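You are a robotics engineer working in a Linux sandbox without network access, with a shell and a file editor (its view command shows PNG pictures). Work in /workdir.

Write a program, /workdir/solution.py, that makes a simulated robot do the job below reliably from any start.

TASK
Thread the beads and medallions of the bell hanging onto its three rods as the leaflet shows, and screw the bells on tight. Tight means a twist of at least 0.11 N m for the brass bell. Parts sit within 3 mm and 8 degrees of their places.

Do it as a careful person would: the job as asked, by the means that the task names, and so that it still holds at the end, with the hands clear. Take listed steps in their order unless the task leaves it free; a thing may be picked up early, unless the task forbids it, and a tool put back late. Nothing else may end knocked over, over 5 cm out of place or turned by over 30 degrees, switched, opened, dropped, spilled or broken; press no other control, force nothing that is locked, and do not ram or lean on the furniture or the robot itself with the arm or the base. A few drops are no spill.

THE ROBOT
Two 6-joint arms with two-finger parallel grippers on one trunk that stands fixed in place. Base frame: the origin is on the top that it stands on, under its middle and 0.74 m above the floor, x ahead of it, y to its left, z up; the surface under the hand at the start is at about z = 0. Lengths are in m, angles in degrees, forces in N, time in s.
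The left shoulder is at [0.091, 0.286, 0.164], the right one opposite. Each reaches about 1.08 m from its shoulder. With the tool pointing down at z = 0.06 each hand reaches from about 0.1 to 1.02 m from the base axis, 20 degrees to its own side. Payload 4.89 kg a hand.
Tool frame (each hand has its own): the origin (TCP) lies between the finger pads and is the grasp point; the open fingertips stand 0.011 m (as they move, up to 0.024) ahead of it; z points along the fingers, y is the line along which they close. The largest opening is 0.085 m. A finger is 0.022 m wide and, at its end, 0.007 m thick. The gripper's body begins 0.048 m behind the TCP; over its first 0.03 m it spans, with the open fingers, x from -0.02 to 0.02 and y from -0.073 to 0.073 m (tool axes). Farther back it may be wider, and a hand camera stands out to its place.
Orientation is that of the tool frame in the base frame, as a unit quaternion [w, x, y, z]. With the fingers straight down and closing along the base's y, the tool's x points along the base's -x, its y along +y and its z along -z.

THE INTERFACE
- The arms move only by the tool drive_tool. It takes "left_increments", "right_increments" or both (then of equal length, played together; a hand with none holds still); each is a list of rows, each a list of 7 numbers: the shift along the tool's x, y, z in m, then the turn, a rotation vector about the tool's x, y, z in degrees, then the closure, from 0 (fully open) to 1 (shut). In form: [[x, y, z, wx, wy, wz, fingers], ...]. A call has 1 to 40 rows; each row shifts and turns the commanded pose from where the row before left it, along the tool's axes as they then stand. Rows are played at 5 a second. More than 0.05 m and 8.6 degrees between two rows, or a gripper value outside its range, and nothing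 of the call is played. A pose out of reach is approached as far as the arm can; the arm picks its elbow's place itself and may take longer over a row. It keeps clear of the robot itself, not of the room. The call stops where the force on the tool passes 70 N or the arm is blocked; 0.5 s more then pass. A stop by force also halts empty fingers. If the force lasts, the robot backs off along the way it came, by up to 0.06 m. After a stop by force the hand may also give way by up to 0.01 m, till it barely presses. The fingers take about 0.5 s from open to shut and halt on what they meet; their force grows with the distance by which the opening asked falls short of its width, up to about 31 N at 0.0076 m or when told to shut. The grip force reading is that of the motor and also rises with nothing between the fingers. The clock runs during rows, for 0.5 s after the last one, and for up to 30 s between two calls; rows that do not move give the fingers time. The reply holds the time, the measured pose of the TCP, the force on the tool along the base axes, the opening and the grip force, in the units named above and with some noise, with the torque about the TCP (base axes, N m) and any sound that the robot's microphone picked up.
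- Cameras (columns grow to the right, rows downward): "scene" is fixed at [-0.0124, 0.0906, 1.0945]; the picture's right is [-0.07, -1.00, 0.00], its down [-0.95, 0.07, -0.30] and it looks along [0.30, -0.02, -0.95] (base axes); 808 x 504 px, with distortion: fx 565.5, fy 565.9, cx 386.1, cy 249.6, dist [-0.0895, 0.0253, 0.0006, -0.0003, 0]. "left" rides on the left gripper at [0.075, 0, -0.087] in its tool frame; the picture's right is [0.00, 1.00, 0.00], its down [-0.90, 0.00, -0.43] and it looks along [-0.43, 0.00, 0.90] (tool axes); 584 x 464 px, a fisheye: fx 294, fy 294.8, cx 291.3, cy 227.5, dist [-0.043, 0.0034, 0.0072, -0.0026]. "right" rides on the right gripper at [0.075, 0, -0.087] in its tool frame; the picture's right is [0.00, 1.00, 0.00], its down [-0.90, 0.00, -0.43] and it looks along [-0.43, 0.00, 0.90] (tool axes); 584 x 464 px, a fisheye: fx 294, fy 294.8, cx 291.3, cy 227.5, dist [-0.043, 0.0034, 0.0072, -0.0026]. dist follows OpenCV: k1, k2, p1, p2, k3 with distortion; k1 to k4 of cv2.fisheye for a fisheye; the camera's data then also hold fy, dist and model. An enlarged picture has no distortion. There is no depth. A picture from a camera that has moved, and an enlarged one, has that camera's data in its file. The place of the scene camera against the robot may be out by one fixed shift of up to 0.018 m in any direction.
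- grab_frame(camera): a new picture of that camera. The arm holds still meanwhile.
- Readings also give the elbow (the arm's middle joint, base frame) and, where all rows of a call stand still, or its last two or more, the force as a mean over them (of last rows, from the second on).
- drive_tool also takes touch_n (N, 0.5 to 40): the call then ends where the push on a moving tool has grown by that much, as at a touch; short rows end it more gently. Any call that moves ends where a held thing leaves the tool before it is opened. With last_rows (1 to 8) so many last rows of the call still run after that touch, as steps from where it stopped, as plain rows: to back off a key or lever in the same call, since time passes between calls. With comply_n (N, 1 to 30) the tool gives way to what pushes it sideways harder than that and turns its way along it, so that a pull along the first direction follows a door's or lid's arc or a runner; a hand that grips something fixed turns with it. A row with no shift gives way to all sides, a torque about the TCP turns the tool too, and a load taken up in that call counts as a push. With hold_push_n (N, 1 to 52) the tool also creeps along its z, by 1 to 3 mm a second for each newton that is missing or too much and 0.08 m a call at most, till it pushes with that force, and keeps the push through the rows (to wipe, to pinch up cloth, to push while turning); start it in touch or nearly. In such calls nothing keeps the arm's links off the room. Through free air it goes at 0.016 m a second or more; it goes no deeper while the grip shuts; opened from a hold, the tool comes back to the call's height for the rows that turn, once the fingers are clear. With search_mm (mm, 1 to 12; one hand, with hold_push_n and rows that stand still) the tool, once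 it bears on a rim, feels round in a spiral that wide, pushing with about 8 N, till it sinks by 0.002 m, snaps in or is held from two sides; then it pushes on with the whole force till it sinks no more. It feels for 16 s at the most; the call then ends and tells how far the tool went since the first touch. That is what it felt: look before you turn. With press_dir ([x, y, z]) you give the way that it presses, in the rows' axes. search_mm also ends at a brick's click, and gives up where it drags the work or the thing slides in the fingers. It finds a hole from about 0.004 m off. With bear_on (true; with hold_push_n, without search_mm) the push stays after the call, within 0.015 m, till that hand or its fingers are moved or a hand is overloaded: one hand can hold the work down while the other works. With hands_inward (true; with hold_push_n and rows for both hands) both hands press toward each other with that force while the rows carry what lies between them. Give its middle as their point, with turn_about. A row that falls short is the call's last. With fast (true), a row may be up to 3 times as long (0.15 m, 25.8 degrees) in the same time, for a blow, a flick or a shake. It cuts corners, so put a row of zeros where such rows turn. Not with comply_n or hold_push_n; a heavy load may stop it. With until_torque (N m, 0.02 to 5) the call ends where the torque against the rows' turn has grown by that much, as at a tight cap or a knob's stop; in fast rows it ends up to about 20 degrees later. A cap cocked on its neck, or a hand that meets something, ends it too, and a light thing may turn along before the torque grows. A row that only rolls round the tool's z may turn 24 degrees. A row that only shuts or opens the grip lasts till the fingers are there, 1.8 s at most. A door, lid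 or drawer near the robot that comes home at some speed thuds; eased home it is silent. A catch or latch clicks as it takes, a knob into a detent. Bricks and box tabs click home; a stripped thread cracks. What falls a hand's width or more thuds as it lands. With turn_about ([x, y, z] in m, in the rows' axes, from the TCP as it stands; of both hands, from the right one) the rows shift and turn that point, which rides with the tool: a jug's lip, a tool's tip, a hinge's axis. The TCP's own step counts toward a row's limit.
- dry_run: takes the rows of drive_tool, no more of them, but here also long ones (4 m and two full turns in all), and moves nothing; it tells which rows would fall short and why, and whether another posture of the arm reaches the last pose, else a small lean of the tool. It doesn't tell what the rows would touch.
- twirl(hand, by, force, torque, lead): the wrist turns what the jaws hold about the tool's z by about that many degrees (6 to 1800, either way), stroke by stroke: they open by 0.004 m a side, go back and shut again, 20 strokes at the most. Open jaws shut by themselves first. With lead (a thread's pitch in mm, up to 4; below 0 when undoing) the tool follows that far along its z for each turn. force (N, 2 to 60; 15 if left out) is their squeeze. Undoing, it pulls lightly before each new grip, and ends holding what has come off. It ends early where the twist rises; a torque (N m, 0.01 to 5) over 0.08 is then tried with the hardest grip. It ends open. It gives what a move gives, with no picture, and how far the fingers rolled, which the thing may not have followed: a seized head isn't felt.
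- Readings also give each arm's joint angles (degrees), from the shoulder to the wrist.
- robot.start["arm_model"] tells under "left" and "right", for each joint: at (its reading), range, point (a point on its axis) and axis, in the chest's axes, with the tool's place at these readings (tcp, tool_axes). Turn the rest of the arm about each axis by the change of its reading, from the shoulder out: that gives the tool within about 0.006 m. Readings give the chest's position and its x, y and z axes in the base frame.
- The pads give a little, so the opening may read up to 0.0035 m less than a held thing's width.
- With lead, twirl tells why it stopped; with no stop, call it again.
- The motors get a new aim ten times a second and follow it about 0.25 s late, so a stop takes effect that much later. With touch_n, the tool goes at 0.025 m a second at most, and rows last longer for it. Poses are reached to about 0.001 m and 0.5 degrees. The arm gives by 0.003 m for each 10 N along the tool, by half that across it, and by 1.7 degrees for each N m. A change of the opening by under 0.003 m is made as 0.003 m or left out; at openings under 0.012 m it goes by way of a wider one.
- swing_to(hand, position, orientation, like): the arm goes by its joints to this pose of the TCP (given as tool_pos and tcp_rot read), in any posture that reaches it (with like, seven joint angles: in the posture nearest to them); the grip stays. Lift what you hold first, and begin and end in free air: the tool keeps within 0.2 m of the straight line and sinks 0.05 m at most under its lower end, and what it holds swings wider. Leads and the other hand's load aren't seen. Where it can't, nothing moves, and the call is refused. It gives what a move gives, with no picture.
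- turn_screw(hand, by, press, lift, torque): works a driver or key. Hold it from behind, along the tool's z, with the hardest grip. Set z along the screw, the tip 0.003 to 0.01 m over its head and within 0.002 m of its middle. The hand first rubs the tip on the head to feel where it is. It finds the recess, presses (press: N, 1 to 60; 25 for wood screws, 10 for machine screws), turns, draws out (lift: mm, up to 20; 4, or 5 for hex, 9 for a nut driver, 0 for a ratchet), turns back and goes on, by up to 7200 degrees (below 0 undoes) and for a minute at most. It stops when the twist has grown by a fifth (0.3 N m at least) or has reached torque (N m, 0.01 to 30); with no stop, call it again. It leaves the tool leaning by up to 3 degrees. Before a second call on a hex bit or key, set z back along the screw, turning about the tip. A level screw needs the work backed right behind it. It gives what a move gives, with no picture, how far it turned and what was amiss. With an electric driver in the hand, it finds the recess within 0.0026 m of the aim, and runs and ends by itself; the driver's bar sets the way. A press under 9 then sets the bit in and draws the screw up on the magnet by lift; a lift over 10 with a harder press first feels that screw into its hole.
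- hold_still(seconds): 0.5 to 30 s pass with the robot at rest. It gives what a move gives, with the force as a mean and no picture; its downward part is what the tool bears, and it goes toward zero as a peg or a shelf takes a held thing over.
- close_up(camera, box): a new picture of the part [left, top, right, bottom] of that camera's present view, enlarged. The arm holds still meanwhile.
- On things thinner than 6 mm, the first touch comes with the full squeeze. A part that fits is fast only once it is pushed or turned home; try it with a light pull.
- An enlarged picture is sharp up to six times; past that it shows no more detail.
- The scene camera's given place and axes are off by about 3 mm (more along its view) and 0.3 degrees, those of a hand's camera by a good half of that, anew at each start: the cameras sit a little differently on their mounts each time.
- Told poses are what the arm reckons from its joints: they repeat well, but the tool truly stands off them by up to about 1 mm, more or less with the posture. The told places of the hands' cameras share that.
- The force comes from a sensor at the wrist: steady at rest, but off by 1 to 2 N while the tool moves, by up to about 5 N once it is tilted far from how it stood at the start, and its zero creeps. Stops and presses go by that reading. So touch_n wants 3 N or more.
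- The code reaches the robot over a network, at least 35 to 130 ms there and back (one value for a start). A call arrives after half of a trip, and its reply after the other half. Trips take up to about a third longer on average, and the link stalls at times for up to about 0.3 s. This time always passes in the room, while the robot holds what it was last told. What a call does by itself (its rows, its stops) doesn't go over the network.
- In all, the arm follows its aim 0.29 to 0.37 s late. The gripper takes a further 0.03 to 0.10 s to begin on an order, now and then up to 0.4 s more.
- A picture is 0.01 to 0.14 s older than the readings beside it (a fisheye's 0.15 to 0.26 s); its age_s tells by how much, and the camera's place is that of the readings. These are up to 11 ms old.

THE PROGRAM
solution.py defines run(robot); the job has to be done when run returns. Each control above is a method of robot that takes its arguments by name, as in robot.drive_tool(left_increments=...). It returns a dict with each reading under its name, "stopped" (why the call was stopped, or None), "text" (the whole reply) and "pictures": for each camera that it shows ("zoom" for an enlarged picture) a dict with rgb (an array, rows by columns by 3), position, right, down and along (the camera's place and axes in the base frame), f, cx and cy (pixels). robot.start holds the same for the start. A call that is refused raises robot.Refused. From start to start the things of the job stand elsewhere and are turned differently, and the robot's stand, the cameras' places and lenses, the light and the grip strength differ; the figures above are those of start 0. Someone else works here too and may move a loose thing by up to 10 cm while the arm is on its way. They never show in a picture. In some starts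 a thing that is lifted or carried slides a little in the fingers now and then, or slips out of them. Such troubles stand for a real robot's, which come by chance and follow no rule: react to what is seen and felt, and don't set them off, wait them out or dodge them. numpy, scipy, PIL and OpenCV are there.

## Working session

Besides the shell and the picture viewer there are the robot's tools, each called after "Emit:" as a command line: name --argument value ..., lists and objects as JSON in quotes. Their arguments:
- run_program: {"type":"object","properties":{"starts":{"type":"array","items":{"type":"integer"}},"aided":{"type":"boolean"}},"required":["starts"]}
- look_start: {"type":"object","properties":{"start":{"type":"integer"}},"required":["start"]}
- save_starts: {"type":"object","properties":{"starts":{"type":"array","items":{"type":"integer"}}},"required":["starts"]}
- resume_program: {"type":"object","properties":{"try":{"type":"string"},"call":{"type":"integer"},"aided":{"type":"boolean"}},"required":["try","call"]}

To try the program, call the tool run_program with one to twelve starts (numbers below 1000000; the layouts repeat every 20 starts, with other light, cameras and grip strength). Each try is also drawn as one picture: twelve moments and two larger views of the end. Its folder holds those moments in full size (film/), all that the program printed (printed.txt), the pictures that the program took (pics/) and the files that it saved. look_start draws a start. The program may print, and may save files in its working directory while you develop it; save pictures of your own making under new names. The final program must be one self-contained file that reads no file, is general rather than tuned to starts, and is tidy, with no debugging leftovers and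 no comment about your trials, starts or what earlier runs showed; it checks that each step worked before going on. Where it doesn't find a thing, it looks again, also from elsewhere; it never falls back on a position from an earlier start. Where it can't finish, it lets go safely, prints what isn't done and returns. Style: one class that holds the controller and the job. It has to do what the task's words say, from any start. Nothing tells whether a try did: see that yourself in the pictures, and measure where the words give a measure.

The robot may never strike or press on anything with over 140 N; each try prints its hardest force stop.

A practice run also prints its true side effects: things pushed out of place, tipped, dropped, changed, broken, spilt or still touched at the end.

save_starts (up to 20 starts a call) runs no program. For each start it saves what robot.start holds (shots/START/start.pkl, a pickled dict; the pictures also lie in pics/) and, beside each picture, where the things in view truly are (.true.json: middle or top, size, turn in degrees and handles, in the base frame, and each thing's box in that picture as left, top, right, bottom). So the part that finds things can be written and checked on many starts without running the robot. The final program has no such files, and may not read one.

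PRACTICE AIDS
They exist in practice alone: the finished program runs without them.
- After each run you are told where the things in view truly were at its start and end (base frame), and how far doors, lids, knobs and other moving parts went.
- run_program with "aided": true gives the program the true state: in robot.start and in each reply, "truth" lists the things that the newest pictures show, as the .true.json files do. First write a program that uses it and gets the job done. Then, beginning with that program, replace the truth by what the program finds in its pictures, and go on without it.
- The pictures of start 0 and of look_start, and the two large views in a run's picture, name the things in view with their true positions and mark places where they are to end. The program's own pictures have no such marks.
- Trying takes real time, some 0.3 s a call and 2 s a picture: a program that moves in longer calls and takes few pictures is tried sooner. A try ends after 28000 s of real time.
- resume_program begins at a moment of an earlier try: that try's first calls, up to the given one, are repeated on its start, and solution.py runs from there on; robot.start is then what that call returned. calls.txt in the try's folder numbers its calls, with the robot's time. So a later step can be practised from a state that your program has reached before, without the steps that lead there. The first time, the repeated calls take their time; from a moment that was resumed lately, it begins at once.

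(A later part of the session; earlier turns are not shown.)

```bash
cd /workdir && cat w/t_rod.py w/t_cal.py w/t_find.py w/t_bar.py w/t_after.py
```

```text
import sys,pickle,time; sys.path.insert(0,'w')
from vis import *; from mont import mont
np.set_printoptions(precision=2,suppress=True,linewidth=200)
def rod(bare,c=1.5,rt=1.0,th=11):
    pts=body([(rt,0),(2,-c),(2,-bare)])
    def f(eye):
        s=silhouette(pts,eye); s=s[s[:,:,2].max(1)>(-bare+0.1)*MM]
        L=[s,ring_lines(rt,0,90,eye)]
        if bare>th: L.append(ring_lines(2,-th,0,eye))
        return np.vstack(L)
    return f
if __name__=='__main__':
  ims=[]
  for s in (1,2,4,5,7,9,10,11):
    bar=[t for t in pickle.load(open(f'runs/010_start{s}/survey_l.pkl','rb'))[1]['truth'] if t['name']=='hanger bar'][0]['centre']
    for i,j in ((0,0),(0,1),(1,1),(1,2),(2,2),(2,0)):
        pic,rep=pickle.load(open(f'runs/010_start{s}/cal_left{i}_{j}.pkl','rb'))
        v=make_view(pic); P=np.array([bar[0],bar[1]+0.08*(1-j),0.135])
        t=time.time(); q,Q,sc=fit(v,rod(20),P,np.eye(3),np.diag([2,2,0,0,0,0])[:2])
        print(s,i,j,(q-P)*1e3,round(sc,2),round(time.time()-t,2))
        u=np.int32(project(v,q)); 
        big=dict(v,rgb=cv2.resize(v['rgb'],None,fx=3,fy=3,interpolation=cv2.INTER_CUBIC),f=v['f']*3,c=v['c']*3+1)
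        im=draw(big,rod(20)(v['eye']-q),q,Q); u=u*3
        ims.append(im[u[1]-220:u[1]+80,u[0]-150:u[0]+150])
  mont(ims,'w/a.png',6,300)
import sys,pickle,time; sys.path.insert(0,'w')
from vis import *; from mont import mont
from t_rod import rod
np.set_printoptions(precision=2,suppress=True,linewidth=200)
def bundle(obs,tips0,show=False):
    def res(x):
        tips=tips0+np.c_[x[6:].reshape(3,2),np.zeros(3)]*MM
        r=[]
        for pic,j,uv in obs:
            v=make_view(pic,x[:6]); r.append((back_project(v,uv,tips[j][2])[0]-tips[j])[:2]/MM/0.2)
        d=np.linalg.norm(np.diff(tips,axis=0),axis=1)
        return np.r_[np.ravel(r),x[:3]/2,x[3:6]/0.2,(d-0.08)/MM/0.2]
    s=least_squares(res,np.zeros(12),loss='soft_l1')
    return s.x[:6],tips0+np.c_[s.x[6:].reshape(3,2),np.zeros(3)]*MM,res(s.x)[:2*len(obs)].reshape(-1,2)*0.2
if __name__=='__main__':
  CAL={}
  for run in ['010_start%d'%s for s in (1,2,4,5,7,9,10,11)]+['009_start6']:
    bar=[t for t in pickle.load(open(f'runs/{run}/survey_l.pkl','rb'))[1]['truth'] if t['name']=='hanger bar'][0]['centre']
    T=np.array([[bar[0],bar[1]+0.08*(1-j),0.135] for j in range(3)])
    for h in ('left','right'):
        obs=[];scs=[]
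        for i in range(3):
          for j in range(3):
            pic,rep=pickle.load(open(f'runs/{run}/cal_{h}{i}_{j}.pkl','rb'))
            v=make_view(pic)
            q,Q,sc=fit(v,rod(20,1.6,0.92,10.4),T[j],np.eye(3),np.diag([2,2,0,0,0,0])[:2])
            obs.append((pic,j,project(v,q))); scs.append(sc)
        m,tips,r=bundle(obs,T)
        print(run,h,'mount',m,'tips',((tips-T)[:,:2]/MM).ravel(),'rms',round(np.sqrt((r**2).mean()),2),'max',round(abs(r).max(),2),'minscore',round(min(scs),2))
        CAL[run,h]=(m,tips)
  pickle.dump(CAL,open('w/cal.pkl','wb'))
import sys,glob,pickle; sys.path.insert(0,'w')
from shapes import *; from mont import mont
np.set_printoptions(precision=2,suppress=True,linewidth=200)
WOOD=np.array([1,0.815,0.59])
COL={'green':(135,45,.25),'pink':(340,17,.33),'yellow':(47,11,.55),'blue':(222,30,.35),'orange':(19,8,.62),'brass':(37,15,.62),'red':(3,10,.5)}
SIZE={'green':.011,'pink':.011,'yellow':.012,'blue':.016,'orange':.016,'brass':.016}
def hsv(rgb): return cv2.cvtColor(np.float32(rgb)/255,cv2.COLOR_RGB2HSV)
def balance(rgb):
    h,s,v=cv2.split(hsv(rgb)); m=np.median(rgb[(h>15)&(h<55)&(s>.25)&(s<.65)&(v>.3)&(v<.97)],0)
    g=WOOD/m; return g/g[1]
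def mask(rgb,k):
    h,s,v=cv2.split(hsv(rgb)); c,w,sm=COL[k]
    return np.float32((abs((h-c+180)%360-180)<w)&(s>sm)&(v>0.08))
def overhead(view,z,reach=0.3,step=0.002):
    a=np.arange(-reach,reach,step); X,Y=np.meshgrid(view['eye'][0]+a,view['eye'][1]+a,indexing='ij')
    P=np.dstack([X,Y,0*X+z]); return cv2.remap(view['rgb'],np.float32(project(view,P)),None,cv2.INTER_LINEAR),P
def cands(view,k,g):
    im,P=overhead(view,0.012+HALF[k]); m=mask(im*g,k); r=SIZE[k]/0.002
    s=cv2.GaussianBlur(m,(0,0),r*.6)-cv2.GaussianBlur(m,(0,0),r*1.8)
    pk=(s==cv2.dilate(s,np.ones((13,13))))&(s>0.15)
    o=np.argsort(-s[pk]); return P[pk][o],s[pk][o]
if __name__=='__main__':
  ims=[]
  for f in sorted(glob.glob('runs/0*/survey_?.pkl')):
    pic,rep=pickle.load(open(f,'rb')); v=make_view(pic); g=balance(v['rgb']); out=f'{f[5:]} g{g}'
    for k in SIZE:
        P,s=cands(v,k,g); T=np.array([t['centre'] for t in rep['truth'] if k in t['name']]+[[9,9,9]]); near=np.linalg.norm(T[:,:2]-v['eye'][:2],axis=1)<0.26
        d=np.linalg.norm(P[:,None,:2]-T[None,:,:2],axis=2) if len(P) else np.zeros((0,len(T)))
        good=d.min(1)<0.015
        miss=sum(near&~(d<0.015).any(0))
        if len(P) or miss: out+=f"\n   {k} hit {s[good]} err {np.round(d.min(1)[good]*1e3)} false {s[~good]} {'MISS' if miss else ''}"
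    print(out)
    im,_=overhead(v,0.039); ims.append(np.hstack([np.uint8(np.clip(im*g,0,255))[:,:,::-1],np.uint8(np.dstack([mask(im*g,k) for k in('brass','yellow','red')])*255)]))
  mont(ims,'w/a.png',3,600)
import sys; sys.path.insert(0,'w')
from t_shape import *
from shapes import *
from t_rod import rod
from t_find import balance,mask,overhead
def bar_in(view,g):
    im,P=overhead(view,0.039,0.36); m=cv2.morphologyEx(np.uint8(mask(im*g,'red')),cv2.MORPH_CLOSE,np.ones((7,7)))
    m=cv2.morphologyEx(m,cv2.MORPH_OPEN,np.ones((4,4)))
    out=[]
    for c in cv2.findContours(m,cv2.RETR_EXTERNAL,cv2.CHAIN_APPROX_NONE)[0]:
        pts=np.float32(P[c[:,0,1],c[:,0,0],:2]); ctr,size,ang=cv2.minAreaRect(pts)
        if max(size)>0.1: out.append((np.array(ctr),np.array(sorted(size))*1e3,(ang+90*(size[1]>size[0]))%180))
    return out
for s in (1,2,4,5,7,9,10,11):
    T=CAL[f'010_start{s}','left'][1]
    for n in ('cal_left0','cal_right1','survey_l','survey_r'):
        pic,_=pickle.load(open(f'runs/010_start{s}/{n}.pkl','rb')); v=make_view(pic)
        print(s,n,[(np.round((c-T[1,:2])*1e3).tolist(),np.round(z).tolist(),round(a,1)) for c,z,a in bar_in(v,balance(v['rgb']))])
E=[]
for s in (1,2,4,5,7,9,10,11):
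  m,tips=CAL[f'010_start{s}','left']
  for j,k in enumerate(('yellow','pink','yellow')):
    pic,rep=pickle.load(open(f'runs/010_start{s}/p0{7+j}_{k}_after.pkl','rb')); v=make_view(pic,m)
    P=np.array([*tips[j][:2],0.129-HALF[k]])
    q,Q,sc=fit(v,OUTLINE[k],P,np.eye(3),np.diag([2,2,0,0,0,0])[:2])
    b,_,s2=fit(v,rod(4,1.6,0.92,10.4),np.array([*q[:2],0.135]),np.eye(3),np.diag([.4,.4,0,0,0,0])[:2],blurs=(2.5,1.2))
    E.append([*(q-P)[:2]/MM,sc,*(b-tips[j])[:2]/MM,s2])
E=np.array(E); print(E.mean(0),E.std(0),E.min(0),E.max(0),sep='\n')
import sys; sys.path.insert(0,'w')
from t_shape import *
from shapes import *
from t_rod import rod
from t_find import balance,mask
def frac(v,k,q,Q,g):
    o=OUTLINE[k]; uv=project(v,o((v['eye']-q)@Q).reshape(-1,3)@Q.T+q); m=np.zeros(v['rgb'].shape[:2],np.uint8); cv2.fillConvexPoly(m,cv2.convexHull(np.int32(uv)),1)
    return mask(v['rgb']*g,k)[m>0].mean()
ZS=[[.049,.052,.049],[.081,.087,.081],[.116,.119,.116],[.150]*3]
from collections import defaultdict
S=defaultdict(list)
for s in map(int,sys.argv[1:]):
  G={h:balance(pickle.load(open(f'runs/010_start{s}/survey_{h[0]}.pkl','rb'))[0]['rgb']) for h in('left','right')}
  for f in sorted(glob.glob(f'runs/010_start{s}/p??_*_after.pkl')):
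    n=int(f.split('/p')[1][:2])-1; k=f.split('_')[-2]; h='left' if k in('green','pink','yellow') else 'right'; m,tips=CAL[f'010_start{s}',h]; j=n%3
    pic,rep=pickle.load(open(f,'rb')); v=make_view(pic,m)
    P=np.array([*tips[j][:2],ZS[n//3][j]]); med=k in('blue','orange')
    q,Q,sc=fit(v,OUTLINE[k],P,turn([0,0,90]),np.diag([.5,.5,2,0,0,4])[[0,1,2,5] if med else [0,1,2]])
    yaw=lambda Q:np.degrees(np.arctan2(Q[1,0],Q[0,0]))-90
    tr=lambda kk:min([t for t in rep['truth'] if kk in t['name']],key=lambda t:np.linalg.norm(np.array(t['centre'])-P))
    S['after '+k].append([*(q-P)/MM,sc,frac(v,k,q,Q,G[h]),(yaw(Q)-(tr(k)['yaw']+90)+90)%180-90 if med else 0])
    if n>=6:
        kk=['blue','orange','blue'][j]; P=np.array([*tips[j][:2],ZS[1][j]])
        q,Q,sc=fit(v,OUTLINE[kk],P,turn([0,0,90]),np.diag([.5,.5,.5,0,0,4])[[0,1,2,5]])
        S[f'under{n//3} '+kk].append([*(q-P)/MM,sc,frac(v,kk,q,Q,G[h]),(yaw(Q)-(tr(kk)['yaw']+90)+90)%180-90])
    pic,rep=pickle.load(open(f.replace('after','look'),'rb')); v=make_view(pic,m)
    t=min([t for t in rep['truth'] if k in t['name']],key=lambda t:np.linalg.norm(project(v,np.array(t['centre']))-292)); P=np.array([*t['centre'][:2],ZC[k]])
    q,Q,sc=fit(v,OUTLINE[k],P,turn([0,0,t['yaw']]),np.diag([2,2,2,2,2,3])[:6 if med else 5])
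    S['look '+k].append([*(q-P)/MM,sc,frac(v,k,q,Q,G[h]),np.degrees(np.arccos(Q[2,2]))])
for k in sorted(S):
    a=np.array(S[k]); print(k.ljust(14),len(a),'mean',a.mean(0),'min',a.min(0),'max',a.max(0))
```

```bash
cd /workdir && cat w/base.py w/explore2.py; cat w/mont.py
```

```text
import numpy as np, cv2, json, pickle
from scipy.spatial.transform import Rotation as Rot
np.set_printoptions(precision=4,suppress=True,linewidth=200)
LOG=open('log.txt','w')
def log(*a): print(*a,file=LOG,flush=True)
def down(yaw=0.0, pitch=0.0):
    R0 = np.array([[-1,0,0],[0,1,0],[0,0,-1.0]])
    return Rot.from_euler('z', yaw, degrees=True).as_matrix() @ R0 @ Rot.from_euler('y', pitch, degrees=True).as_matrix()
def qmat(q):
    return Rot.from_quat([q[1],q[2],q[3],q[0]]).as_matrix()
def extra(rep):
    return [l for l in rep['text'].split('\n') if not any(l.startswith(k) for k in ('clock','left_','right_','chest','truth','head')) and 'joints allow' not in l]
class Ctl:
    def __init__(s, robot):
        s.r = robot; s.last = robot.start; s.grip = {'left':0.0,'right':0.0}; s.n=0; s.cmd={h:s.pose(h) for h in s.grip}; s.truth=robot.start.get('truth')
    def pose(s,h):
        return np.array(s.last[h+'_tool_pos']), qmat(s.last[h+'_tcp_rot'])
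    def rows(s,h,p,R,step=0.04,ang=8.0,grip=None,tail=0):
        p0,R0 = s.cmd[h]
        if R is None: R=R0
        rv = Rot.from_matrix(R0.T@R).as_rotvec()
        n = int(max(1,np.ceil(np.linalg.norm(np.array(p)-p0)/step),np.ceil(np.degrees(np.linalg.norm(rv))/ang)))
        g = s.grip[h] if grip is None else grip
        s.grip[h]=g
        out=[];Rc=R0
        for i in range(n):
            d = Rc.T@((np.array(p)-p0)/n)
            out.append([*map(float,d),*map(float,np.degrees(rv)/n),g])
            Rc = Rc@Rot.from_rotvec(rv/n).as_matrix()
        return out+[[0,0,0,0,0,0,g]]*tail
    def rep(s,h,tag,p=None,R=None):
        q,Q=s.pose(h); L=s.last
        e='' if p is None else f"err {np.round((q-p)*1e3,1)}"
        if R is not None: e+=f" rot {np.round(np.degrees(Rot.from_matrix(Q@R.T).as_rotvec()),1)}"
        log(f"{L['clock']:.1f}",tag,h[0],q,e,'F',L[h+'_ft_force'],'T',L[h+'_torque'],'gap',L[h+'_finger_gap'],L[h+'_finger_force'],L['stopped'] or '',extra(L) or '')
    def go(s,h,p,R=None,step=0.04,ang=8.0,grip=None,tail=0,**kw):
        rows=s.rows(h,p,R,step,ang,grip,tail)
        for i in range(0,len(rows),40):
            s.last = s.r.drive_tool(**{h+'_increments':rows[i:i+40]},**kw)
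        s.cmd[h]=(np.array(p,float),s.cmd[h][1] if R is None else R)
        if s.last['stopped'] or np.linalg.norm(s.pose(h)[0]-p)>0.002: s.sync(h)
        s.rep(h,'go',np.array(p),R)
        return s.last
    def sync(s,h): s.cmd[h]=s.pose(h)
    def raw(s,h,rows,**kw):
        s.last = s.r.drive_tool(**{h+'_increments':rows},**kw); s.grip[h]=rows[-1][6]
        s.rep(h,'raw')
    def fingers(s,h,gap):
        s.raw(h,[[0,0,0,0,0,0,float(np.clip(1-gap/0.085,0,1))]]*2)
    def shot(s,cam,name,box=None):
        rep = s.r.grab_frame(camera=cam) if box is None else s.r.close_up(camera=cam,box=box)
        pic = rep['pictures']['zoom' if box else cam]
        s.truth=rep.get('truth')
        pickle.dump((pic,{k:v for k,v in rep.items() if k!='pictures'}),open(name+'.pkl','wb'))
        cv2.imwrite(name+'.png',pic['rgb'][:,:,::-1])
        return pic
    def things(s,key):
        return sorted([t for t in s.truth if key in t['name']],key=lambda t:-t['centre'][1])
    def show(s,key):
        for t in s.things(key): log('    truth',t)
import numpy as np, cv2, json, pickle
from scipy.spatial.transform import Rotation as Rot
np.set_printoptions(precision=4,suppress=True,linewidth=200)
LOG=open('log.txt','w')
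def log(*a): print(*a,file=LOG,flush=True)
def down(yaw=0.0, pitch=0.0):
    R0 = np.array([[-1,0,0],[0,1,0],[0,0,-1.0]])
    return Rot.from_euler('z', yaw, degrees=True).as_matrix() @ R0 @ Rot.from_euler('y', pitch, degrees=True).as_matrix()
def qmat(q):
    return Rot.from_quat([q[1],q[2],q[3],q[0]]).as_matrix()
def extra(rep):
    return [l for l in rep['text'].split('\n') if not any(l.startswith(k) for k in ('clock','left_','right_','chest','truth','head')) and 'joints allow' not in l]
class Ctl:
    def __init__(s, robot):
        s.r = robot; s.last = robot.start; s.grip = {'left':0.0,'right':0.0}; s.n=0; s.cmd={h:s.pose(h) for h in s.grip}; s.truth=robot.start.get('truth')
    def pose(s,h):
        return np.array(s.last[h+'_tool_pos']), qmat(s.last[h+'_tcp_rot'])
    def rows(s,h,p,R,step=0.04,ang=8.0,grip=None,tail=0):
        p0,R0 = s.cmd[h]
        if R is None: R=R0
        rv = Rot.from_matrix(R0.T@R).as_rotvec()
        n = int(max(1,np.ceil(np.linalg.norm(np.array(p)-p0)/step),np.ceil(np.degrees(np.linalg.norm(rv))/ang)))
        g = s.grip[h] if grip is None else grip
        s.grip[h]=g
        out=[];Rc=R0
        for i in range(n):
            d = Rc.T@((np.array(p)-p0)/n)
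            out.append([*map(float,d),*map(float,np.degrees(rv)/n),g])
            Rc = Rc@Rot.from_rotvec(rv/n).as_matrix()
        return out+[[0,0,0,0,0,0,g]]*tail
    def rep(s,h,tag,p=None,R=None):
        q,Q=s.pose(h); L=s.last
        e='' if p is None else f"err {np.round((q-p)*1e3,1)}"
        if R is not None: e+=f" rot {np.round(np.degrees(Rot.from_matrix(Q@R.T).as_rotvec()),1)}"
        log(f"{L['clock']:.1f}",tag,h[0],q,e,'F',L[h+'_ft_force'],'T',L[h+'_torque'],'gap',L[h+'_finger_gap'],L[h+'_finger_force'],L['stopped'] or '',extra(L) or '')
    def go(s,h,p,R=None,step=0.04,ang=8.0,grip=None,tail=0,**kw):
        rows=s.rows(h,p,R,step,ang,grip,tail)
        for i in range(0,len(rows),40):
            s.last = s.r.drive_tool(**{h+'_increments':rows[i:i+40]},**kw)
        s.cmd[h]=(np.array(p,float),s.cmd[h][1] if R is None else R)
        q,Q=s.pose(h)
        if np.linalg.norm(q-p)>0.003: s.sync(h)
        elif not s.last['stopped']:
            P0,R0=s.cmd[h]
            s.cmd[h]=(P0+0.4*(q-P0),Rot.from_rotvec(0.4*Rot.from_matrix(Q@R0.T).as_rotvec()).as_matrix()@R0)
        else: s.sync(h)
        s.rep(h,'go',np.array(p),R)
        return s.last
    def sync(s,h): s.cmd[h]=s.pose(h)
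    def raw(s,h,rows,**kw):
        s.last = s.r.drive_tool(**{h+'_increments':rows},**kw); s.grip[h]=rows[-1][6]
        s.rep(h,'raw')
    def fingers(s,h,gap):
        s.raw(h,[[0,0,0,0,0,0,float(np.clip(1-gap/0.085,0,1))]]*2)
    def shot(s,cam,name,box=None):
        rep = s.r.grab_frame(camera=cam) if box is None else s.r.close_up(camera=cam,box=box)
        pic = rep['pictures']['zoom' if box else cam]
        s.truth=rep.get('truth')
        pickle.dump((pic,{k:v for k,v in rep.items() if k!='pictures'}),open(name+'.pkl','wb'))
        cv2.imwrite(name+'.png',pic['rgb'][:,:,::-1])
        return pic
    def things(s,key):
        return sorted([t for t in s.truth if key in t['name']],key=lambda t:-t['centre'][1])
    def show(s,key):
        for t in s.things(key): log('    truth',t)

PARK={'left':[0.38,0.46,0.40],'right':[0.38,-0.46,0.40]}
BASE={'left':np.array([0.06,0.42]),'right':np.array([0.06,-0.42])}
PLAN=[['green','yellow','green'],['blue','orange','blue'],['yellow','pink','yellow'],['brass']*3]
H={'green':0.02,'pink':0.02,'yellow':0.026,'blue':0.044,'orange':0.044,'brass':0.036}
AHEAD={'green':0.018,'pink':0.018,'yellow':0.016,'blue':0.024,'orange':0.024,'brass':0.021}
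OPEN={'green':0.038,'pink':0.038,'yellow':0.038,'blue':0.036,'orange':0.036,'brass':0.046}
def proj(pic,P):
    c=(np.atleast_2d(P)-pic['position'])@np.array([pic['right'],pic['down'],pic['along']]).T
    n=c[:,:2]/c[:,2:]
    r=np.linalg.norm(n,axis=1)+1e-12; th=np.arctan(r); k=pic['dist']
    n=n*(th*(1+k[0]*th**2+k[1]*th**4+k[2]*th**6+k[3]*th**8)/r)[:,None]
    return n*[pic['f'],pic['fy']]+[pic['cx'],pic['cy']]
def run(robot):
    c=Ctl(robot); ev=open('events.txt','w')
    def note(*a): print(*a,file=ev,flush=True); log('***',*a)
    def zoom(h,P,name,half=49):
        p,R=c.pose(h)
        pic=dict(robot.start['pictures'][h]); pic.update(position=p+R@[0.075,0,-0.087],right=R[:,1],down=R@[-0.902,0,-0.431],along=R@[-0.431,0,0.902])
        u,v=proj(pic,P)[0]
        return c.shot(h,name,[int(u-half),int(v-half),int(u+half),int(v+half)])
    for h in PARK:
        p=c.pose(h)[0]; c.go(h,[p[0],p[1],0.40],down(0))
        if h=='right' and p[1]<-0.6: c.go(h,[0.42,-0.6,0.40],down(0))
        c.go(h,PARK[h],down(0))
    c.shot('scene','scene')
    c.go('left',[0.33,0.15,0.25],down(0)); c.shot('left','survey_l'); T={(t['name'],tuple(t['centre'])):t for t in c.truth}
    bar=np.array(c.things('hanger bar')[0]['centre']); tips=[np.array([bar[0],bar[1]+d,0.135]) for d in (0.08,0,-0.08)]
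    for h in ('left','right'):
        if h=='right':
            c.go('left',PARK['left'],down(0)); c.go(h,[0.35,-0.33,0.25],down(0)); c.shot(h,'survey_r'); T.update({(t['name'],tuple(t['centre'])):t for t in c.truth})
        for i,yaw in enumerate((0,50,-50)):
            c.go(h,tips[1]+[0,0,0.07],down(yaw)); c.shot(h,f'cal_{h}{i}')
            for j in range(3): zoom(h,tips[j]-[0,0,0.01],f'cal_{h}{i}_{j}')
    parts=list(T.values()); cur='right'; tops=[0.039]*3; n=0
    for layer in PLAN:
        for j in (0,1,2):
            k=layer[j]; n+=1; h='left' if k in('green','pink','yellow') else 'right'
            if h!=cur: c.go(cur,PARK[cur],down(0)); cur=h
            t=[t for t in parts if k in t['name']][0]; parts.remove(t); P=np.array(t['centre'])
            for attempt in range(3):
                rad=np.degrees(np.arctan2(*(P[:2]-BASE[h])[::-1]))
                if k in('blue','orange'):
                    y=t['yaw']+180; cands=[(y,0),(y,-15),(y,15),(y-180,0),(y-180,15),(y-180,-15),(y,-25),(y,25)]
                else: cands=[(0,0)]+[(rad,l) for l in (10,15,20,25,30)]
                for yaw,lean in cands:
                    R=down(yaw,lean); G=P-R[:,2]*AHEAD[k]
                    if lean: G[2]+=0.002
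                    A=G+[0,0,0.07]
                    rows=c.rows(h,[A[0],A[1],0.23],R,step=0.5,ang=100)
                    rows+= [[*map(float,R.T@[0,0,G[2]-0.23]),0,0,0,0]]
                    r=robot.dry_run(**{h+'_increments':rows})
                    if 'short' not in r['text']: break
                else: note('unreachable',k,P,r['text']); return
                c.go(h,[A[0],A[1],0.23],R,grip=1-OPEN[k]/0.085)
                c.go(h,A,R)
                zoom(h,P,f'p{n:02d}_{k}_look',60)
                near=[t for t in c.things(k) if t['centre'][2]<0.04 and np.linalg.norm(np.array(t['centre'])-P)<0.004]
                if near: P=np.array(near[0]['centre']); G=P-R[:,2]*AHEAD[k]+[0,0,0.002*bool(lean)]; break
                c.shot(h,f'p{n:02d}_moved')
                note(n,k,'moved from',P,[(t['name'],t['centre'],t['yaw']) for t in c.truth])
                parts=[t for t in c.truth if t['centre'][2]<0.04 and 'tray' not in t['name'] and 'holder' not in t['name']]+[t for t in parts if (t['centre'][1]>bar[1])!=(P[1]>bar[1])]
                t=min([t for t in parts if k in t['name']],key=lambda t:np.linalg.norm(np.array(t['centre'])-P)); parts.remove(t); P=np.array(t['centre'])
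                c.go(h,[A[0],A[1],0.23],R)
            c.go(h,G,R,step=0.02)
            W={'blue':0.016,'orange':0.016,'brass':0.031}.get(k,0.0225)
            c.raw(h,[[0,0,0,0,0,0,1-g/0.085] for g in (W+0.008,W+0.004,W,W-0.004)]+[[0,0,0,0,0,0,1]])
            zoom(h,P,f'p{n:02d}_{k}_grip',60)
            p,Q=c.pose(h); off=Q.T@(P-p)
            note(n,k,P,'yaw',round(yaw),'lean',lean,'gap',c.last[h+'_finger_gap'],'J',c.last[h+'_joint angles'])
            R2=down(0,lean) if k not in('blue','orange') else down(90*np.sign(yaw),lean)
            def lost():
                if c.last['stopped'] or c.last[h+'_finger_gap']<0.008:
                    note('LOST?',c.last['clock'],c.last['stopped'],extra(c.last),c.pose(h)[0],c.last[h+'_finger_gap'])
                    c.last=robot.hold_still(seconds=3); note(extra(c.last)); c.sync(h); c.shot(h,f'lost{n}'); T1=c.things(k)
                    c.go(h,c.pose(h)[0]*[1,1,0]+[0,0,0.3],down(0),grip=0.0); c.shot(h,f'lost{n}b'); T1+=c.things(k)
                    c.go(h,PARK[h],down(0)); c.shot('scene',f'lost{n}_scene'); T1+=c.things(k)
                    note({(tuple(t['centre']),t['tilt'],t['yaw']) for t in T1}); return True
            c.go(h,[G[0],G[1],0.23],R)
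            if lost(): continue
            O=tips[j]+[0,0,H[k]/2+0.03]-R2@off
            c.go(h,[O[0],O[1],0.23],R2)
            if lost(): continue
            c.go(h,O,R2)
            if lost(): continue
            p,Q=c.pose(h)
            zoom(h,p+Q@off,f'p{n:02d}_{k}_held',60)
            tt=max(c.things(k),key=lambda t:t['centre'][2]-np.linalg.norm(np.array(t['centre'])-p)*3)
            off2=Q.T@(np.array(tt['centre'])-p)
            if np.linalg.norm(off2-off)>0.0025 or tt['tilt']>2: note('SLID',np.round((off2-off)*1e3,1),tt['tilt'],tt['yaw'])
            off=off2
            zoom(h,tips[j],f'p{n:02d}_{k}_tip')
            O=tips[j]+[0,0,H[k]/2+0.004]-R2@off
            c.go(h,O,R2)
            if lost(): continue
            zend=max(tops[j]+H[k]/2-0.001-(R2@off)[2],0.135-0.043) if k!='brass' else O[2]-0.012
            for tr in range(2):
                c.go(h,[O[0],O[1],zend],R2,step=0.005,touch_n=12 if k!='brass' else 6)
                p,Q=c.pose(h); foot=(p+Q@off)[2]-H[k]/2
                note('   foot',round(foot,4),'F',c.last[h+'_ft_force'],(c.last['stopped'] or '')[:70])
                if foot<0.1335: break
            if k=='brass':
                c.sync(h)
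                c.raw(h,[[0,0,0,*map(float,R2.T@[0,0,-8.0]),1]]*12,turn_about=[*map(float,off)]); c.sync(h)
                note('   turned F',c.last[h+'_ft_force'],c.last[h+'_torque'],extra(c.last))
            elif foot>0.13: note('JAM'); zoom(h,tips[j],f'jam{n}')
            c.fingers(h,OPEN[k])
            p,R3=c.cmd[h]
            c.go(h,[p[0],p[1],0.23],R3)
            tops[j]+=H[k]
            zoom(h,[*tips[j][:2],0.1],f'p{n:02d}_{k}_after',70)
            note('   ->',[(t['centre'],t['yaw'],t['tilt']) for t in c.things(k) if np.linalg.norm(np.array(t['centre'][:2])-tips[j][:2])<0.03],extra(c.last))
    c.go(h,[0.33,-0.33,0.23],down(0)); c.go(h,[0.36,-0.35,0.12],down(0)); c.shot(h,'pegs'); c.go(h,PARK[h],down(0))
    note('done',c.last['clock'])
import sys,cv2,numpy as np
def mont(files,out,cols=4,size=400,label=True):
    ims=[]
    for f in files:
        im=cv2.imread(f) if isinstance(f,str) else f
        s=size/im.shape[1]; im=cv2.resize(im,None,fx=s,fy=s,interpolation=cv2.INTER_AREA if s<1 else cv2.INTER_CUBIC)
        if label and isinstance(f,str): cv2.putText(im,f.split('/')[-1][:-4],(4,14),0,0.45,(255,0,255),1)
        ims.append(im)
    h=max(i.shape[0] for i in ims); ims=[cv2.copyMakeBorder(i,0,h-i.shape[0],0,size-i.shape[1],0) for i in ims]
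    while len(ims)%cols: ims.append(ims[0]*0)
    cv2.imwrite(out,np.vstack([np.hstack(ims[k:k+cols]) for k in range(0,len(ims),cols)]))
if __name__=='__main__':
    mont(sys.argv[3:],'/workdir/w/a.png',int(sys.argv[1]),int(sys.argv[2]))
```

```bash
cd /workdir && cat w/t_held.py w/t_shape.py; ls runs/010_start1 | head -30; cat runs/010_start1/events.txt | cut -c1-220; cat solution.py | tail -50
```

```text
import sys; sys.path.insert(0,'w')
from t_shape import *
from shapes import *
from t_rod import rod
rng=np.random.default_rng(1)
def toolR(v):
    a=v['axes']; s,c=0.431,0.902
    return np.c_[-c*a[1]-s*a[2],a[0],-s*a[1]+c*a[2]]
ims=[]
for k in sys.argv[1:]:
  E=[];TT=[]
  for f,k,v,P,R in data([k],['grip']):
    o=OUTLINE[k]; med=k in('blue','orange')
    q,Q,sc=fit(v,o,P,R,np.diag([1.5,1.5,0,0,0,1.5])[[0,1,5] if med else [0,1]])
    s=int(f.split('start')[1].split('/')[0]); h='left' if k in('green','pink','yellow') else 'right'; m,tips=CAL[f'010_start{s}',h]
    pic,rep=pickle.load(open(f.replace('grip','held'),'rb')); w=make_view(pic,m)
    X=w['axes'].T@v['axes']; q2=w['eye']+X@(q-v['eye']); Q2=X@Q
    T=toolR(w)
    fr=np.array([[*T[:,0]*1.5,0,0,0],[*T[:,1]*0.4,0,0,0],[0,0,4,0,0,0],[0,0,0,*T[:,1]*3],[0,0,0,*T[:,0]*0.5]])
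    pert=np.array([*rng.normal(0,0.5,2)*[1,0.3],rng.uniform(-1,7)])*MM
    t=time.time();q3,Q3,sc3=fit(w,o,q2+pert,turn(T[:,1]*rng.normal(0,2))@Q2,fr,tries=3000);t=time.time()-t
    d=((q3-Q3[:,2]*HALF[k])-(q2-Q2[:,2]*HALF[k]))/MM; a=Rotation.from_matrix(Q3@Q2.T).as_rotvec(degrees=True)@T[:,1]
    xh=np.cross(T[:,1],-UP)
    e=[d@xh,d@T[:,1],d[2],a,sc,sc3]; 
    if abs(e[0])>0.7 or abs(e[2])>1.2: print(f,np.array(e)); ims.append(big(w,o((w['eye']-q3)@Q3),q3,Q3))
    else: E.append(e)
    n=int(f.split('/p')[1][:2]); j=(n-1)%3
    if not med:
        pic,rep=pickle.load(open(f.replace('grip','tip'),'rb')); w=make_view(pic,m)
        b,_,sc=fit(w,rod({0:20,2:20,3:5}[(n-1)//3],1.6,0.92,10.4),tips[j],np.eye(3),np.diag([1,1,0,0,0,0])[:2])
        TT.append([*(b-tips[j])[:2]/MM,sc])
  print(k,len(E),'mean',np.mean(E,0),'sd',np.std(E,0),'min',np.min(E,0),round(t,2))
  if TT: print('   tip mean',np.mean(TT,0),'sd',np.std(TT,0),'min',np.min(TT,0),'max',np.max(TT,0))
if ims: mont(ims,f'w/h_{sys.argv[1]}.png',4,400)
import sys,pickle,time,glob; sys.path.insert(0,'w')
from vis import *; from mont import mont
from scipy.optimize import minimize
np.set_printoptions(precision=2,suppress=True,linewidth=200)
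CAL=pickle.load(open('w/cal.pkl','rb'))
def round_(R=11.3,c=11.0,s=1.1,rs=11.35,r1=3.6,z1=10,r2=2.5,z2=8.9):
    z=np.linspace(-10,10,13); pts=body(zip(R*np.sqrt(np.maximum(1-(z/c)**2,0.01)),z))
    return lambda e: np.vstack([silhouette(pts,e),ring_lines(rs,s,5,e),ring_lines(rs,-s,-5,e),ring_lines(r1,z1,90,e),ring_lines(r2,z2,90,e)])
def barrel(R=11.3,a=8.5,rm=9.5,re=6.5,zs=4.5,w=0.7,r1=3.6,r2=2.5,z2=11.9):
    pr=[(R,a),(rm,(a+13)/2),(re,13)]; pts=body(pr+[(r,-z) for r,z in pr])
    return lambda e: np.vstack([silhouette(pts,e)]+[ring_lines(R,z,0,e) for z in (zs+w,zs-w,-zs+w,-zs-w)]+[ring_lines(r1,13,90,e),ring_lines(r2,z2,90,e)])
def medal(A=22,T=8,r1=3.6,r2=2.5,d=1.1):
    a=np.radians(22.5+45*np.arange(9)); c=np.c_[np.cos(a),0*a,np.sin(a)]*A/np.cos(np.pi/8)*MM; y=np.array([0,T*MM,0])
    def f(e):
        mid=(c[:-1]+c[1:])/2; side=((e-mid)*mid).sum(1)>0
        L=[np.stack([c[:-1]-y,c[:-1]+y],1)[side|np.roll(side,1)]]
        for s in(1,-1): L.append(np.stack([c[:-1]+s*y,c[1:]+s*y],1)[side|(s*e[1]>y[1])])
        return np.vstack(L+[ring_lines(r1,A,90,e),ring_lines(r2,A-d,90,e)])
    return f
def bell(ro=15.8,ri=14.7,rf=9.5,zf=-5,rc=3.4,zc=8,rt=1.5,zt=11,rb=12.5,zb=-4):
    out=body([(ro,18),(rb,zb)]); cl=body([(rc,zc),(rt,zt),(rc,zc-2)])
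    def f(e):
        fl=ring_lines(rf,zf,90,e); m=fl[:,0]+(e-fl[:,0])*((18*MM-fl[:,0,2])/(e[2]-fl[:,0,2]))[:,None]
        return np.vstack([silhouette(out,e),ring_lines(ro,18,0,e),ring_lines(ri,18,90,e),fl[np.hypot(m[:,0],m[:,1])<ri*MM],silhouette(cl,e),ring_lines(rt,zt,90,e)])
    return f
MODEL={'green':round_,'pink':round_,'yellow':barrel,'blue':medal,'orange':medal,'brass':bell}
ZC={'green':0.015,'pink':0.015,'yellow':0.018,'blue':0.027,'orange':0.027,'brass':0.024}
def data(kinds,tags,runs=(1,2,4,5,7,9,10,11),step=1):
    for s in runs:
      for k in kinds:
        for f in sorted(glob.glob(f'runs/010_start{s}/p??_{k}_look.pkl'))[::step]:
          for tag in tags:
            pic,rep=pickle.load(open(f.replace('look',tag),'rb')); h='left' if k in('green','pink','yellow') else 'right'
            v=make_view(pic,CAL[f'010_start{s}',h][0])
            t=min([t for t in rep['truth'] if k in t['name']],key=lambda t:np.linalg.norm(project(v,np.array(t['centre']))-292))
            P=np.array(t['centre']); 
            if tag in('look','grip'): P[2]=ZC[k]
            yield f.replace('look',tag),k,v,P,turn([0,0,t['yaw']])
def big(v,lines,q,Q):
    b=dict(v,rgb=cv2.resize(v['rgb'],None,fx=2,fy=2,interpolation=cv2.INTER_CUBIC),f=v['f']*2,c=v['c']*2+0.5)
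    im=draw(b,lines,q,Q,col=(255,255,0)); uv=project(b,lines.reshape(-1,3)@Q.T+q); c=(uv.max(0)+uv.min(0))/2; r=int((uv.max(0)-uv.min(0)).max()/2+20)
    return cv2.getRectSubPix(im,(2*r,2*r),tuple(map(float,c)))
if __name__=='__main__':
  ims=[]
  for kinds in (['green'],['yellow'],['orange'],['brass']):
    for f,k,v,P,R in data(kinds,['look','grip'],(1,5),9):
        o=MODEL[k](); q,Q,sc=fit(v,o,P,R,np.diag([1.5,1.5,0,0,0,1.5])[[0,1,5] if k in('blue','orange') else [0,1]])
        print(f,(q-P)*1e3,round(sc,2)); ims.append(big(v,o((v['eye']-q)@Q),q,Q))
  mont(ims,'w/a.png',4,480)
cal_left0.pkl
cal_left0.png
cal_left0_0.pkl
cal_left0_0.png
cal_left0_1.pkl
cal_left0_1.png
cal_left0_2.pkl
cal_left0_2.png
cal_left1.pkl
cal_left1.png
cal_left1_0.pkl
cal_left1_0.png
cal_left1_1.pkl
cal_left1_1.png
cal_left1_2.pkl
cal_left1_2.png
cal_left2.pkl
cal_left2.png
cal_left2_0.pkl
cal_left2_0.png
cal_left2_1.pkl
cal_left2_1.png
cal_left2_2.pkl
cal_left2_2.png
cal_right0.pkl
cal_right0.png
cal_right0_0.pkl
cal_right0_0.png
cal_right0_1.pkl
cal_right0_1.png
1 green [0.268 0.158 0.015] yaw 0 lean 0 gap 0.0224 J [27.9, -3.8, 0.0, 147.0, 143.3, 90.0, 27.9]
   foot 0.0639 F [-0.2, -0.2, 0.0] 
   -> [([0.295, -0.101, 0.049], -83.0, 0)] []
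2 yellow [0.33  0.162 0.018] yaw 0 lean 0 gap 0.0224 J [22.7, 1.6, 0.0, 141.2, 142.7, 90.0, 22.7]
   foot 0.0627 F [-0.8, -0.2, 0.1] 
   -> [([0.295, -0.18, 0.052], -85.0, 0)] []
3 green [0.275 0.027 0.015] yaw 0 lean 0 gap 0.0224 J [43.8, 11.2, 0.0, 130.1, 141.2, 90.0, 43.8]
   foot 0.0731 F [-0.1, -0.3, 0.2] 
   -> [([0.296, -0.26, 0.049], -82.0, 0)] []
4 blue [ 0.334 -0.449  0.027] yaw 87 lean 0 gap 0.0159 J [-34.9, -19.4, 0.0, 153.2, 133.9, 90.0, -122.0]
   foot 0.059 F [-1.0, -0.4, 6.8] 
   -> [([0.295, -0.1, 0.081], -90.0, 0)] []
5 orange [ 0.337 -0.383  0.027] yaw 87 lean 0 gap 0.0159 J [-21.3, -18.6, 0.0, 152.8, 134.2, 89.9, -108.1]
   foot 0.0647 F [0.0, -0.2, 3.6] 
   -> [([0.295, -0.181, 0.087], -90.0, 0)] []
6 blue [ 0.33  -0.515  0.027] yaw 87 lean 0 gap 0.0159 J [-47.2, -16.9, 0.0, 152.0, 135.2, 90.1, -134.4]
   foot 0.0591 F [-1.1, -0.7, 5.6] 
   -> [([0.295, -0.26, 0.081], -90.0, 0)] []
7 yellow [0.271 0.093 0.018] yaw 0 lean 0 gap 0.0224 J [37.0, 3.8, 0.0, 139.1, 143.2, 90.0, 37.0]
   foot 0.1028 F [-0.4, -0.3, 1.2] 
   -> [([0.295, -0.1, 0.116], -87.0, 0)] []
8 pink [0.333 0.096 0.015] yaw 0 lean 0 gap 0.0224 J [31.5, 8.3, 0.0, 133.8, 141.9, 90.0, 31.4]
   foot 0.1086 F [0.0, 0.4, 2.0] 
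   -> [([0.295, -0.18, 0.119], -87.0, 0)] []
9 yellow [0.336 0.03  0.018] yaw 0 lean 0 gap 0.0224 J [38.5, 14.3, 0.0, 125.6, 140.0, 90.0, 38.4]
   foot 0.103 F [-0.1, -0.4, 1.3] 
   -> [([0.295, -0.261, 0.116], -87.0, 0)] []
10 brass [ 0.275 -0.38   0.024] yaw 11 lean 10 gap 0.0297 J [-20.0, -23.4, 0.0, 153.9, 121.7, 95.0, -30.5]
   foot 0.1318 F [1.2, -0.1, 0.8] stopped in row 3 (right hand): the force on the tool changed by as muc
   turned F [0.7, -0.1, 0.9] [0.03, 0.16, 0.02] []
   -> [([0.295, -0.1, 0.149], 160.0, 0)] []
11 brass [ 0.272 -0.446  0.024] yaw -7 lean 10 gap 0.0305 J [-37.9, -24.8, 0.0, 154.4, 121.1, 95.3, -30.5]
   foot 0.1316 F [0.8, -0.6, 0.6] stopped in row 3 (right hand): the force on the tool changed by as muc
   turned F [1.0, 0.3, 0.0] [0.05, 0.19, 0.04] []
   -> [([0.295, -0.18, 0.149], 178.0, 0)] []
12 brass [ 0.268 -0.512  0.024] yaw -24 lean 10 gap 0.03 J [-53.0, -21.3, 0.0, 152.8, 123.0, 95.1, -29.1]
   foot 0.1323 F [1.2, 1.6, 0.0] stopped in row 3 (right hand): the force on the tool changed by as muc
   turned F [-0.1, -0.6, 0.3] [0.11, 0.38, 0.05] []
   -> [([0.296, -0.26, 0.149], -166.0, 0)] []
done 295.1
        s.rep(h,'go',np.array(p),R)
        return s.last
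    def sync(s,h): s.cmd[h]=s.pose(h)
    def raw(s,h,rows,**kw):
        s.last = s.r.drive_tool(**{h+'_increments':rows},**kw); s.grip[h]=rows[-1][6]
        s.rep(h,'raw')
    def fingers(s,h,gap):
        s.raw(h,[[0,0,0,0,0,0,float(np.clip(1-gap/0.085,0,1))]]*2)
    def shot(s,cam,name,box=None):
        rep = s.r.grab_frame(camera=cam) if box is None else s.r.close_up(camera=cam,box=box)
        pic = rep['pictures']['zoom' if box else cam]
        s.truth=rep.get('truth')
        pickle.dump((pic,{k:v for k,v in rep.items() if k!='pictures'}),open(name+'.pkl','wb'))
        cv2.imwrite(name+'.png',pic['rgb'][:,:,::-1])
        return pic
    def things(s,key):
        return sorted([t for t in s.truth if key in t['name']],key=lambda t:-t['centre'][1])
    def show(s,key):
        for t in s.things(key): log('    truth',t)
def run(robot):
    c=Ctl(robot); h='right'; c.grip[h]=1.0; c.rep(h,'start')
    def truth():
        c.shot(h,'x',[232,150,352,270]); log('   ',[(t['centre'],t['yaw'],t['tilt']) for t in c.truth if t['centre'][2]>0.07 and abs(t['centre'][1]+0.1)<0.01])
    p,R=c.pose(h); tip=np.array([0.2954,-0.1001,0.149]); off=R.T@(tip-p)
    def pull():
        p,R=c.pose(h); c.sync(h)
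        c.last=robot.hold_still(seconds=0.5); c.rep(h,'still')
        c.go(h,p+[0,0,0.002],R,step=0.001,tail=3); truth()
        c.go(h,p,R,step=0.001,tail=3)
    c.raw(h,[[0,0,0,*map(float,R.T@[0,0,-8.0]),1]]*12,turn_about=[*map(float,off)]); c.sync(h)
    truth(); pull()
    c.fingers(h,0.046); p,R=c.pose(h); c.go(h,p+[0,0,0.04],R)
    c.go(h,tip+[0,0,0.06],down(120*0)); c.go(h,tip+[0,0,0.06],down(130)); c.go(h,tip+[0,0,0.021],down(130)); truth()
    for k in range(8):
        c.raw(h,[[0,0,0,0,0,0,1-g/0.085] for g in (0.036,0.031,0.027)]+[[0,0,0,0,0,0,1]])
        p0,R0=c.pose(h)
        c.raw(h,[[0,0,0.0007*20/360,0,0,20,1]]*10,until_torque=0.07)
        log(c.last['right_joint angles']); st=c.last['stopped']
        for i in range(3): c.last=robot.hold_still(seconds=0.5); c.rep(h,'still')
        p1,R1=c.pose(h); a=np.degrees(np.arctan2((R0.T@R1)[1,0],(R0.T@R1)[0,0]))%360
        log('turned',a)
        c.fingers(h,0.042); truth()
        if st: break
        n=int(np.ceil(a/23)); c.raw(h,[[0,0,0,0,0,-a/n,1-0.042/0.085]]*n)
    for i in range(3): c.last=robot.hold_still(seconds=0.5); c.rep(h,'open')
    c.raw(h,[[0,0,0,0,0,-20,1-0.042/0.085]]*2)
    c.raw(h,[[0,0,0,0,0,0,1-g/0.085] for g in (0.036,0.031,0.027)]+[[0,0,0,0,0,0,1]])
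    for k in range(5):
        c.raw(h,[[0,0,0,0,0,3,1]]+[[0,0,0,0,0,0,1]]*3); log(c.last['right_joint angles'])
    c.fingers(h,0.042); truth()
```

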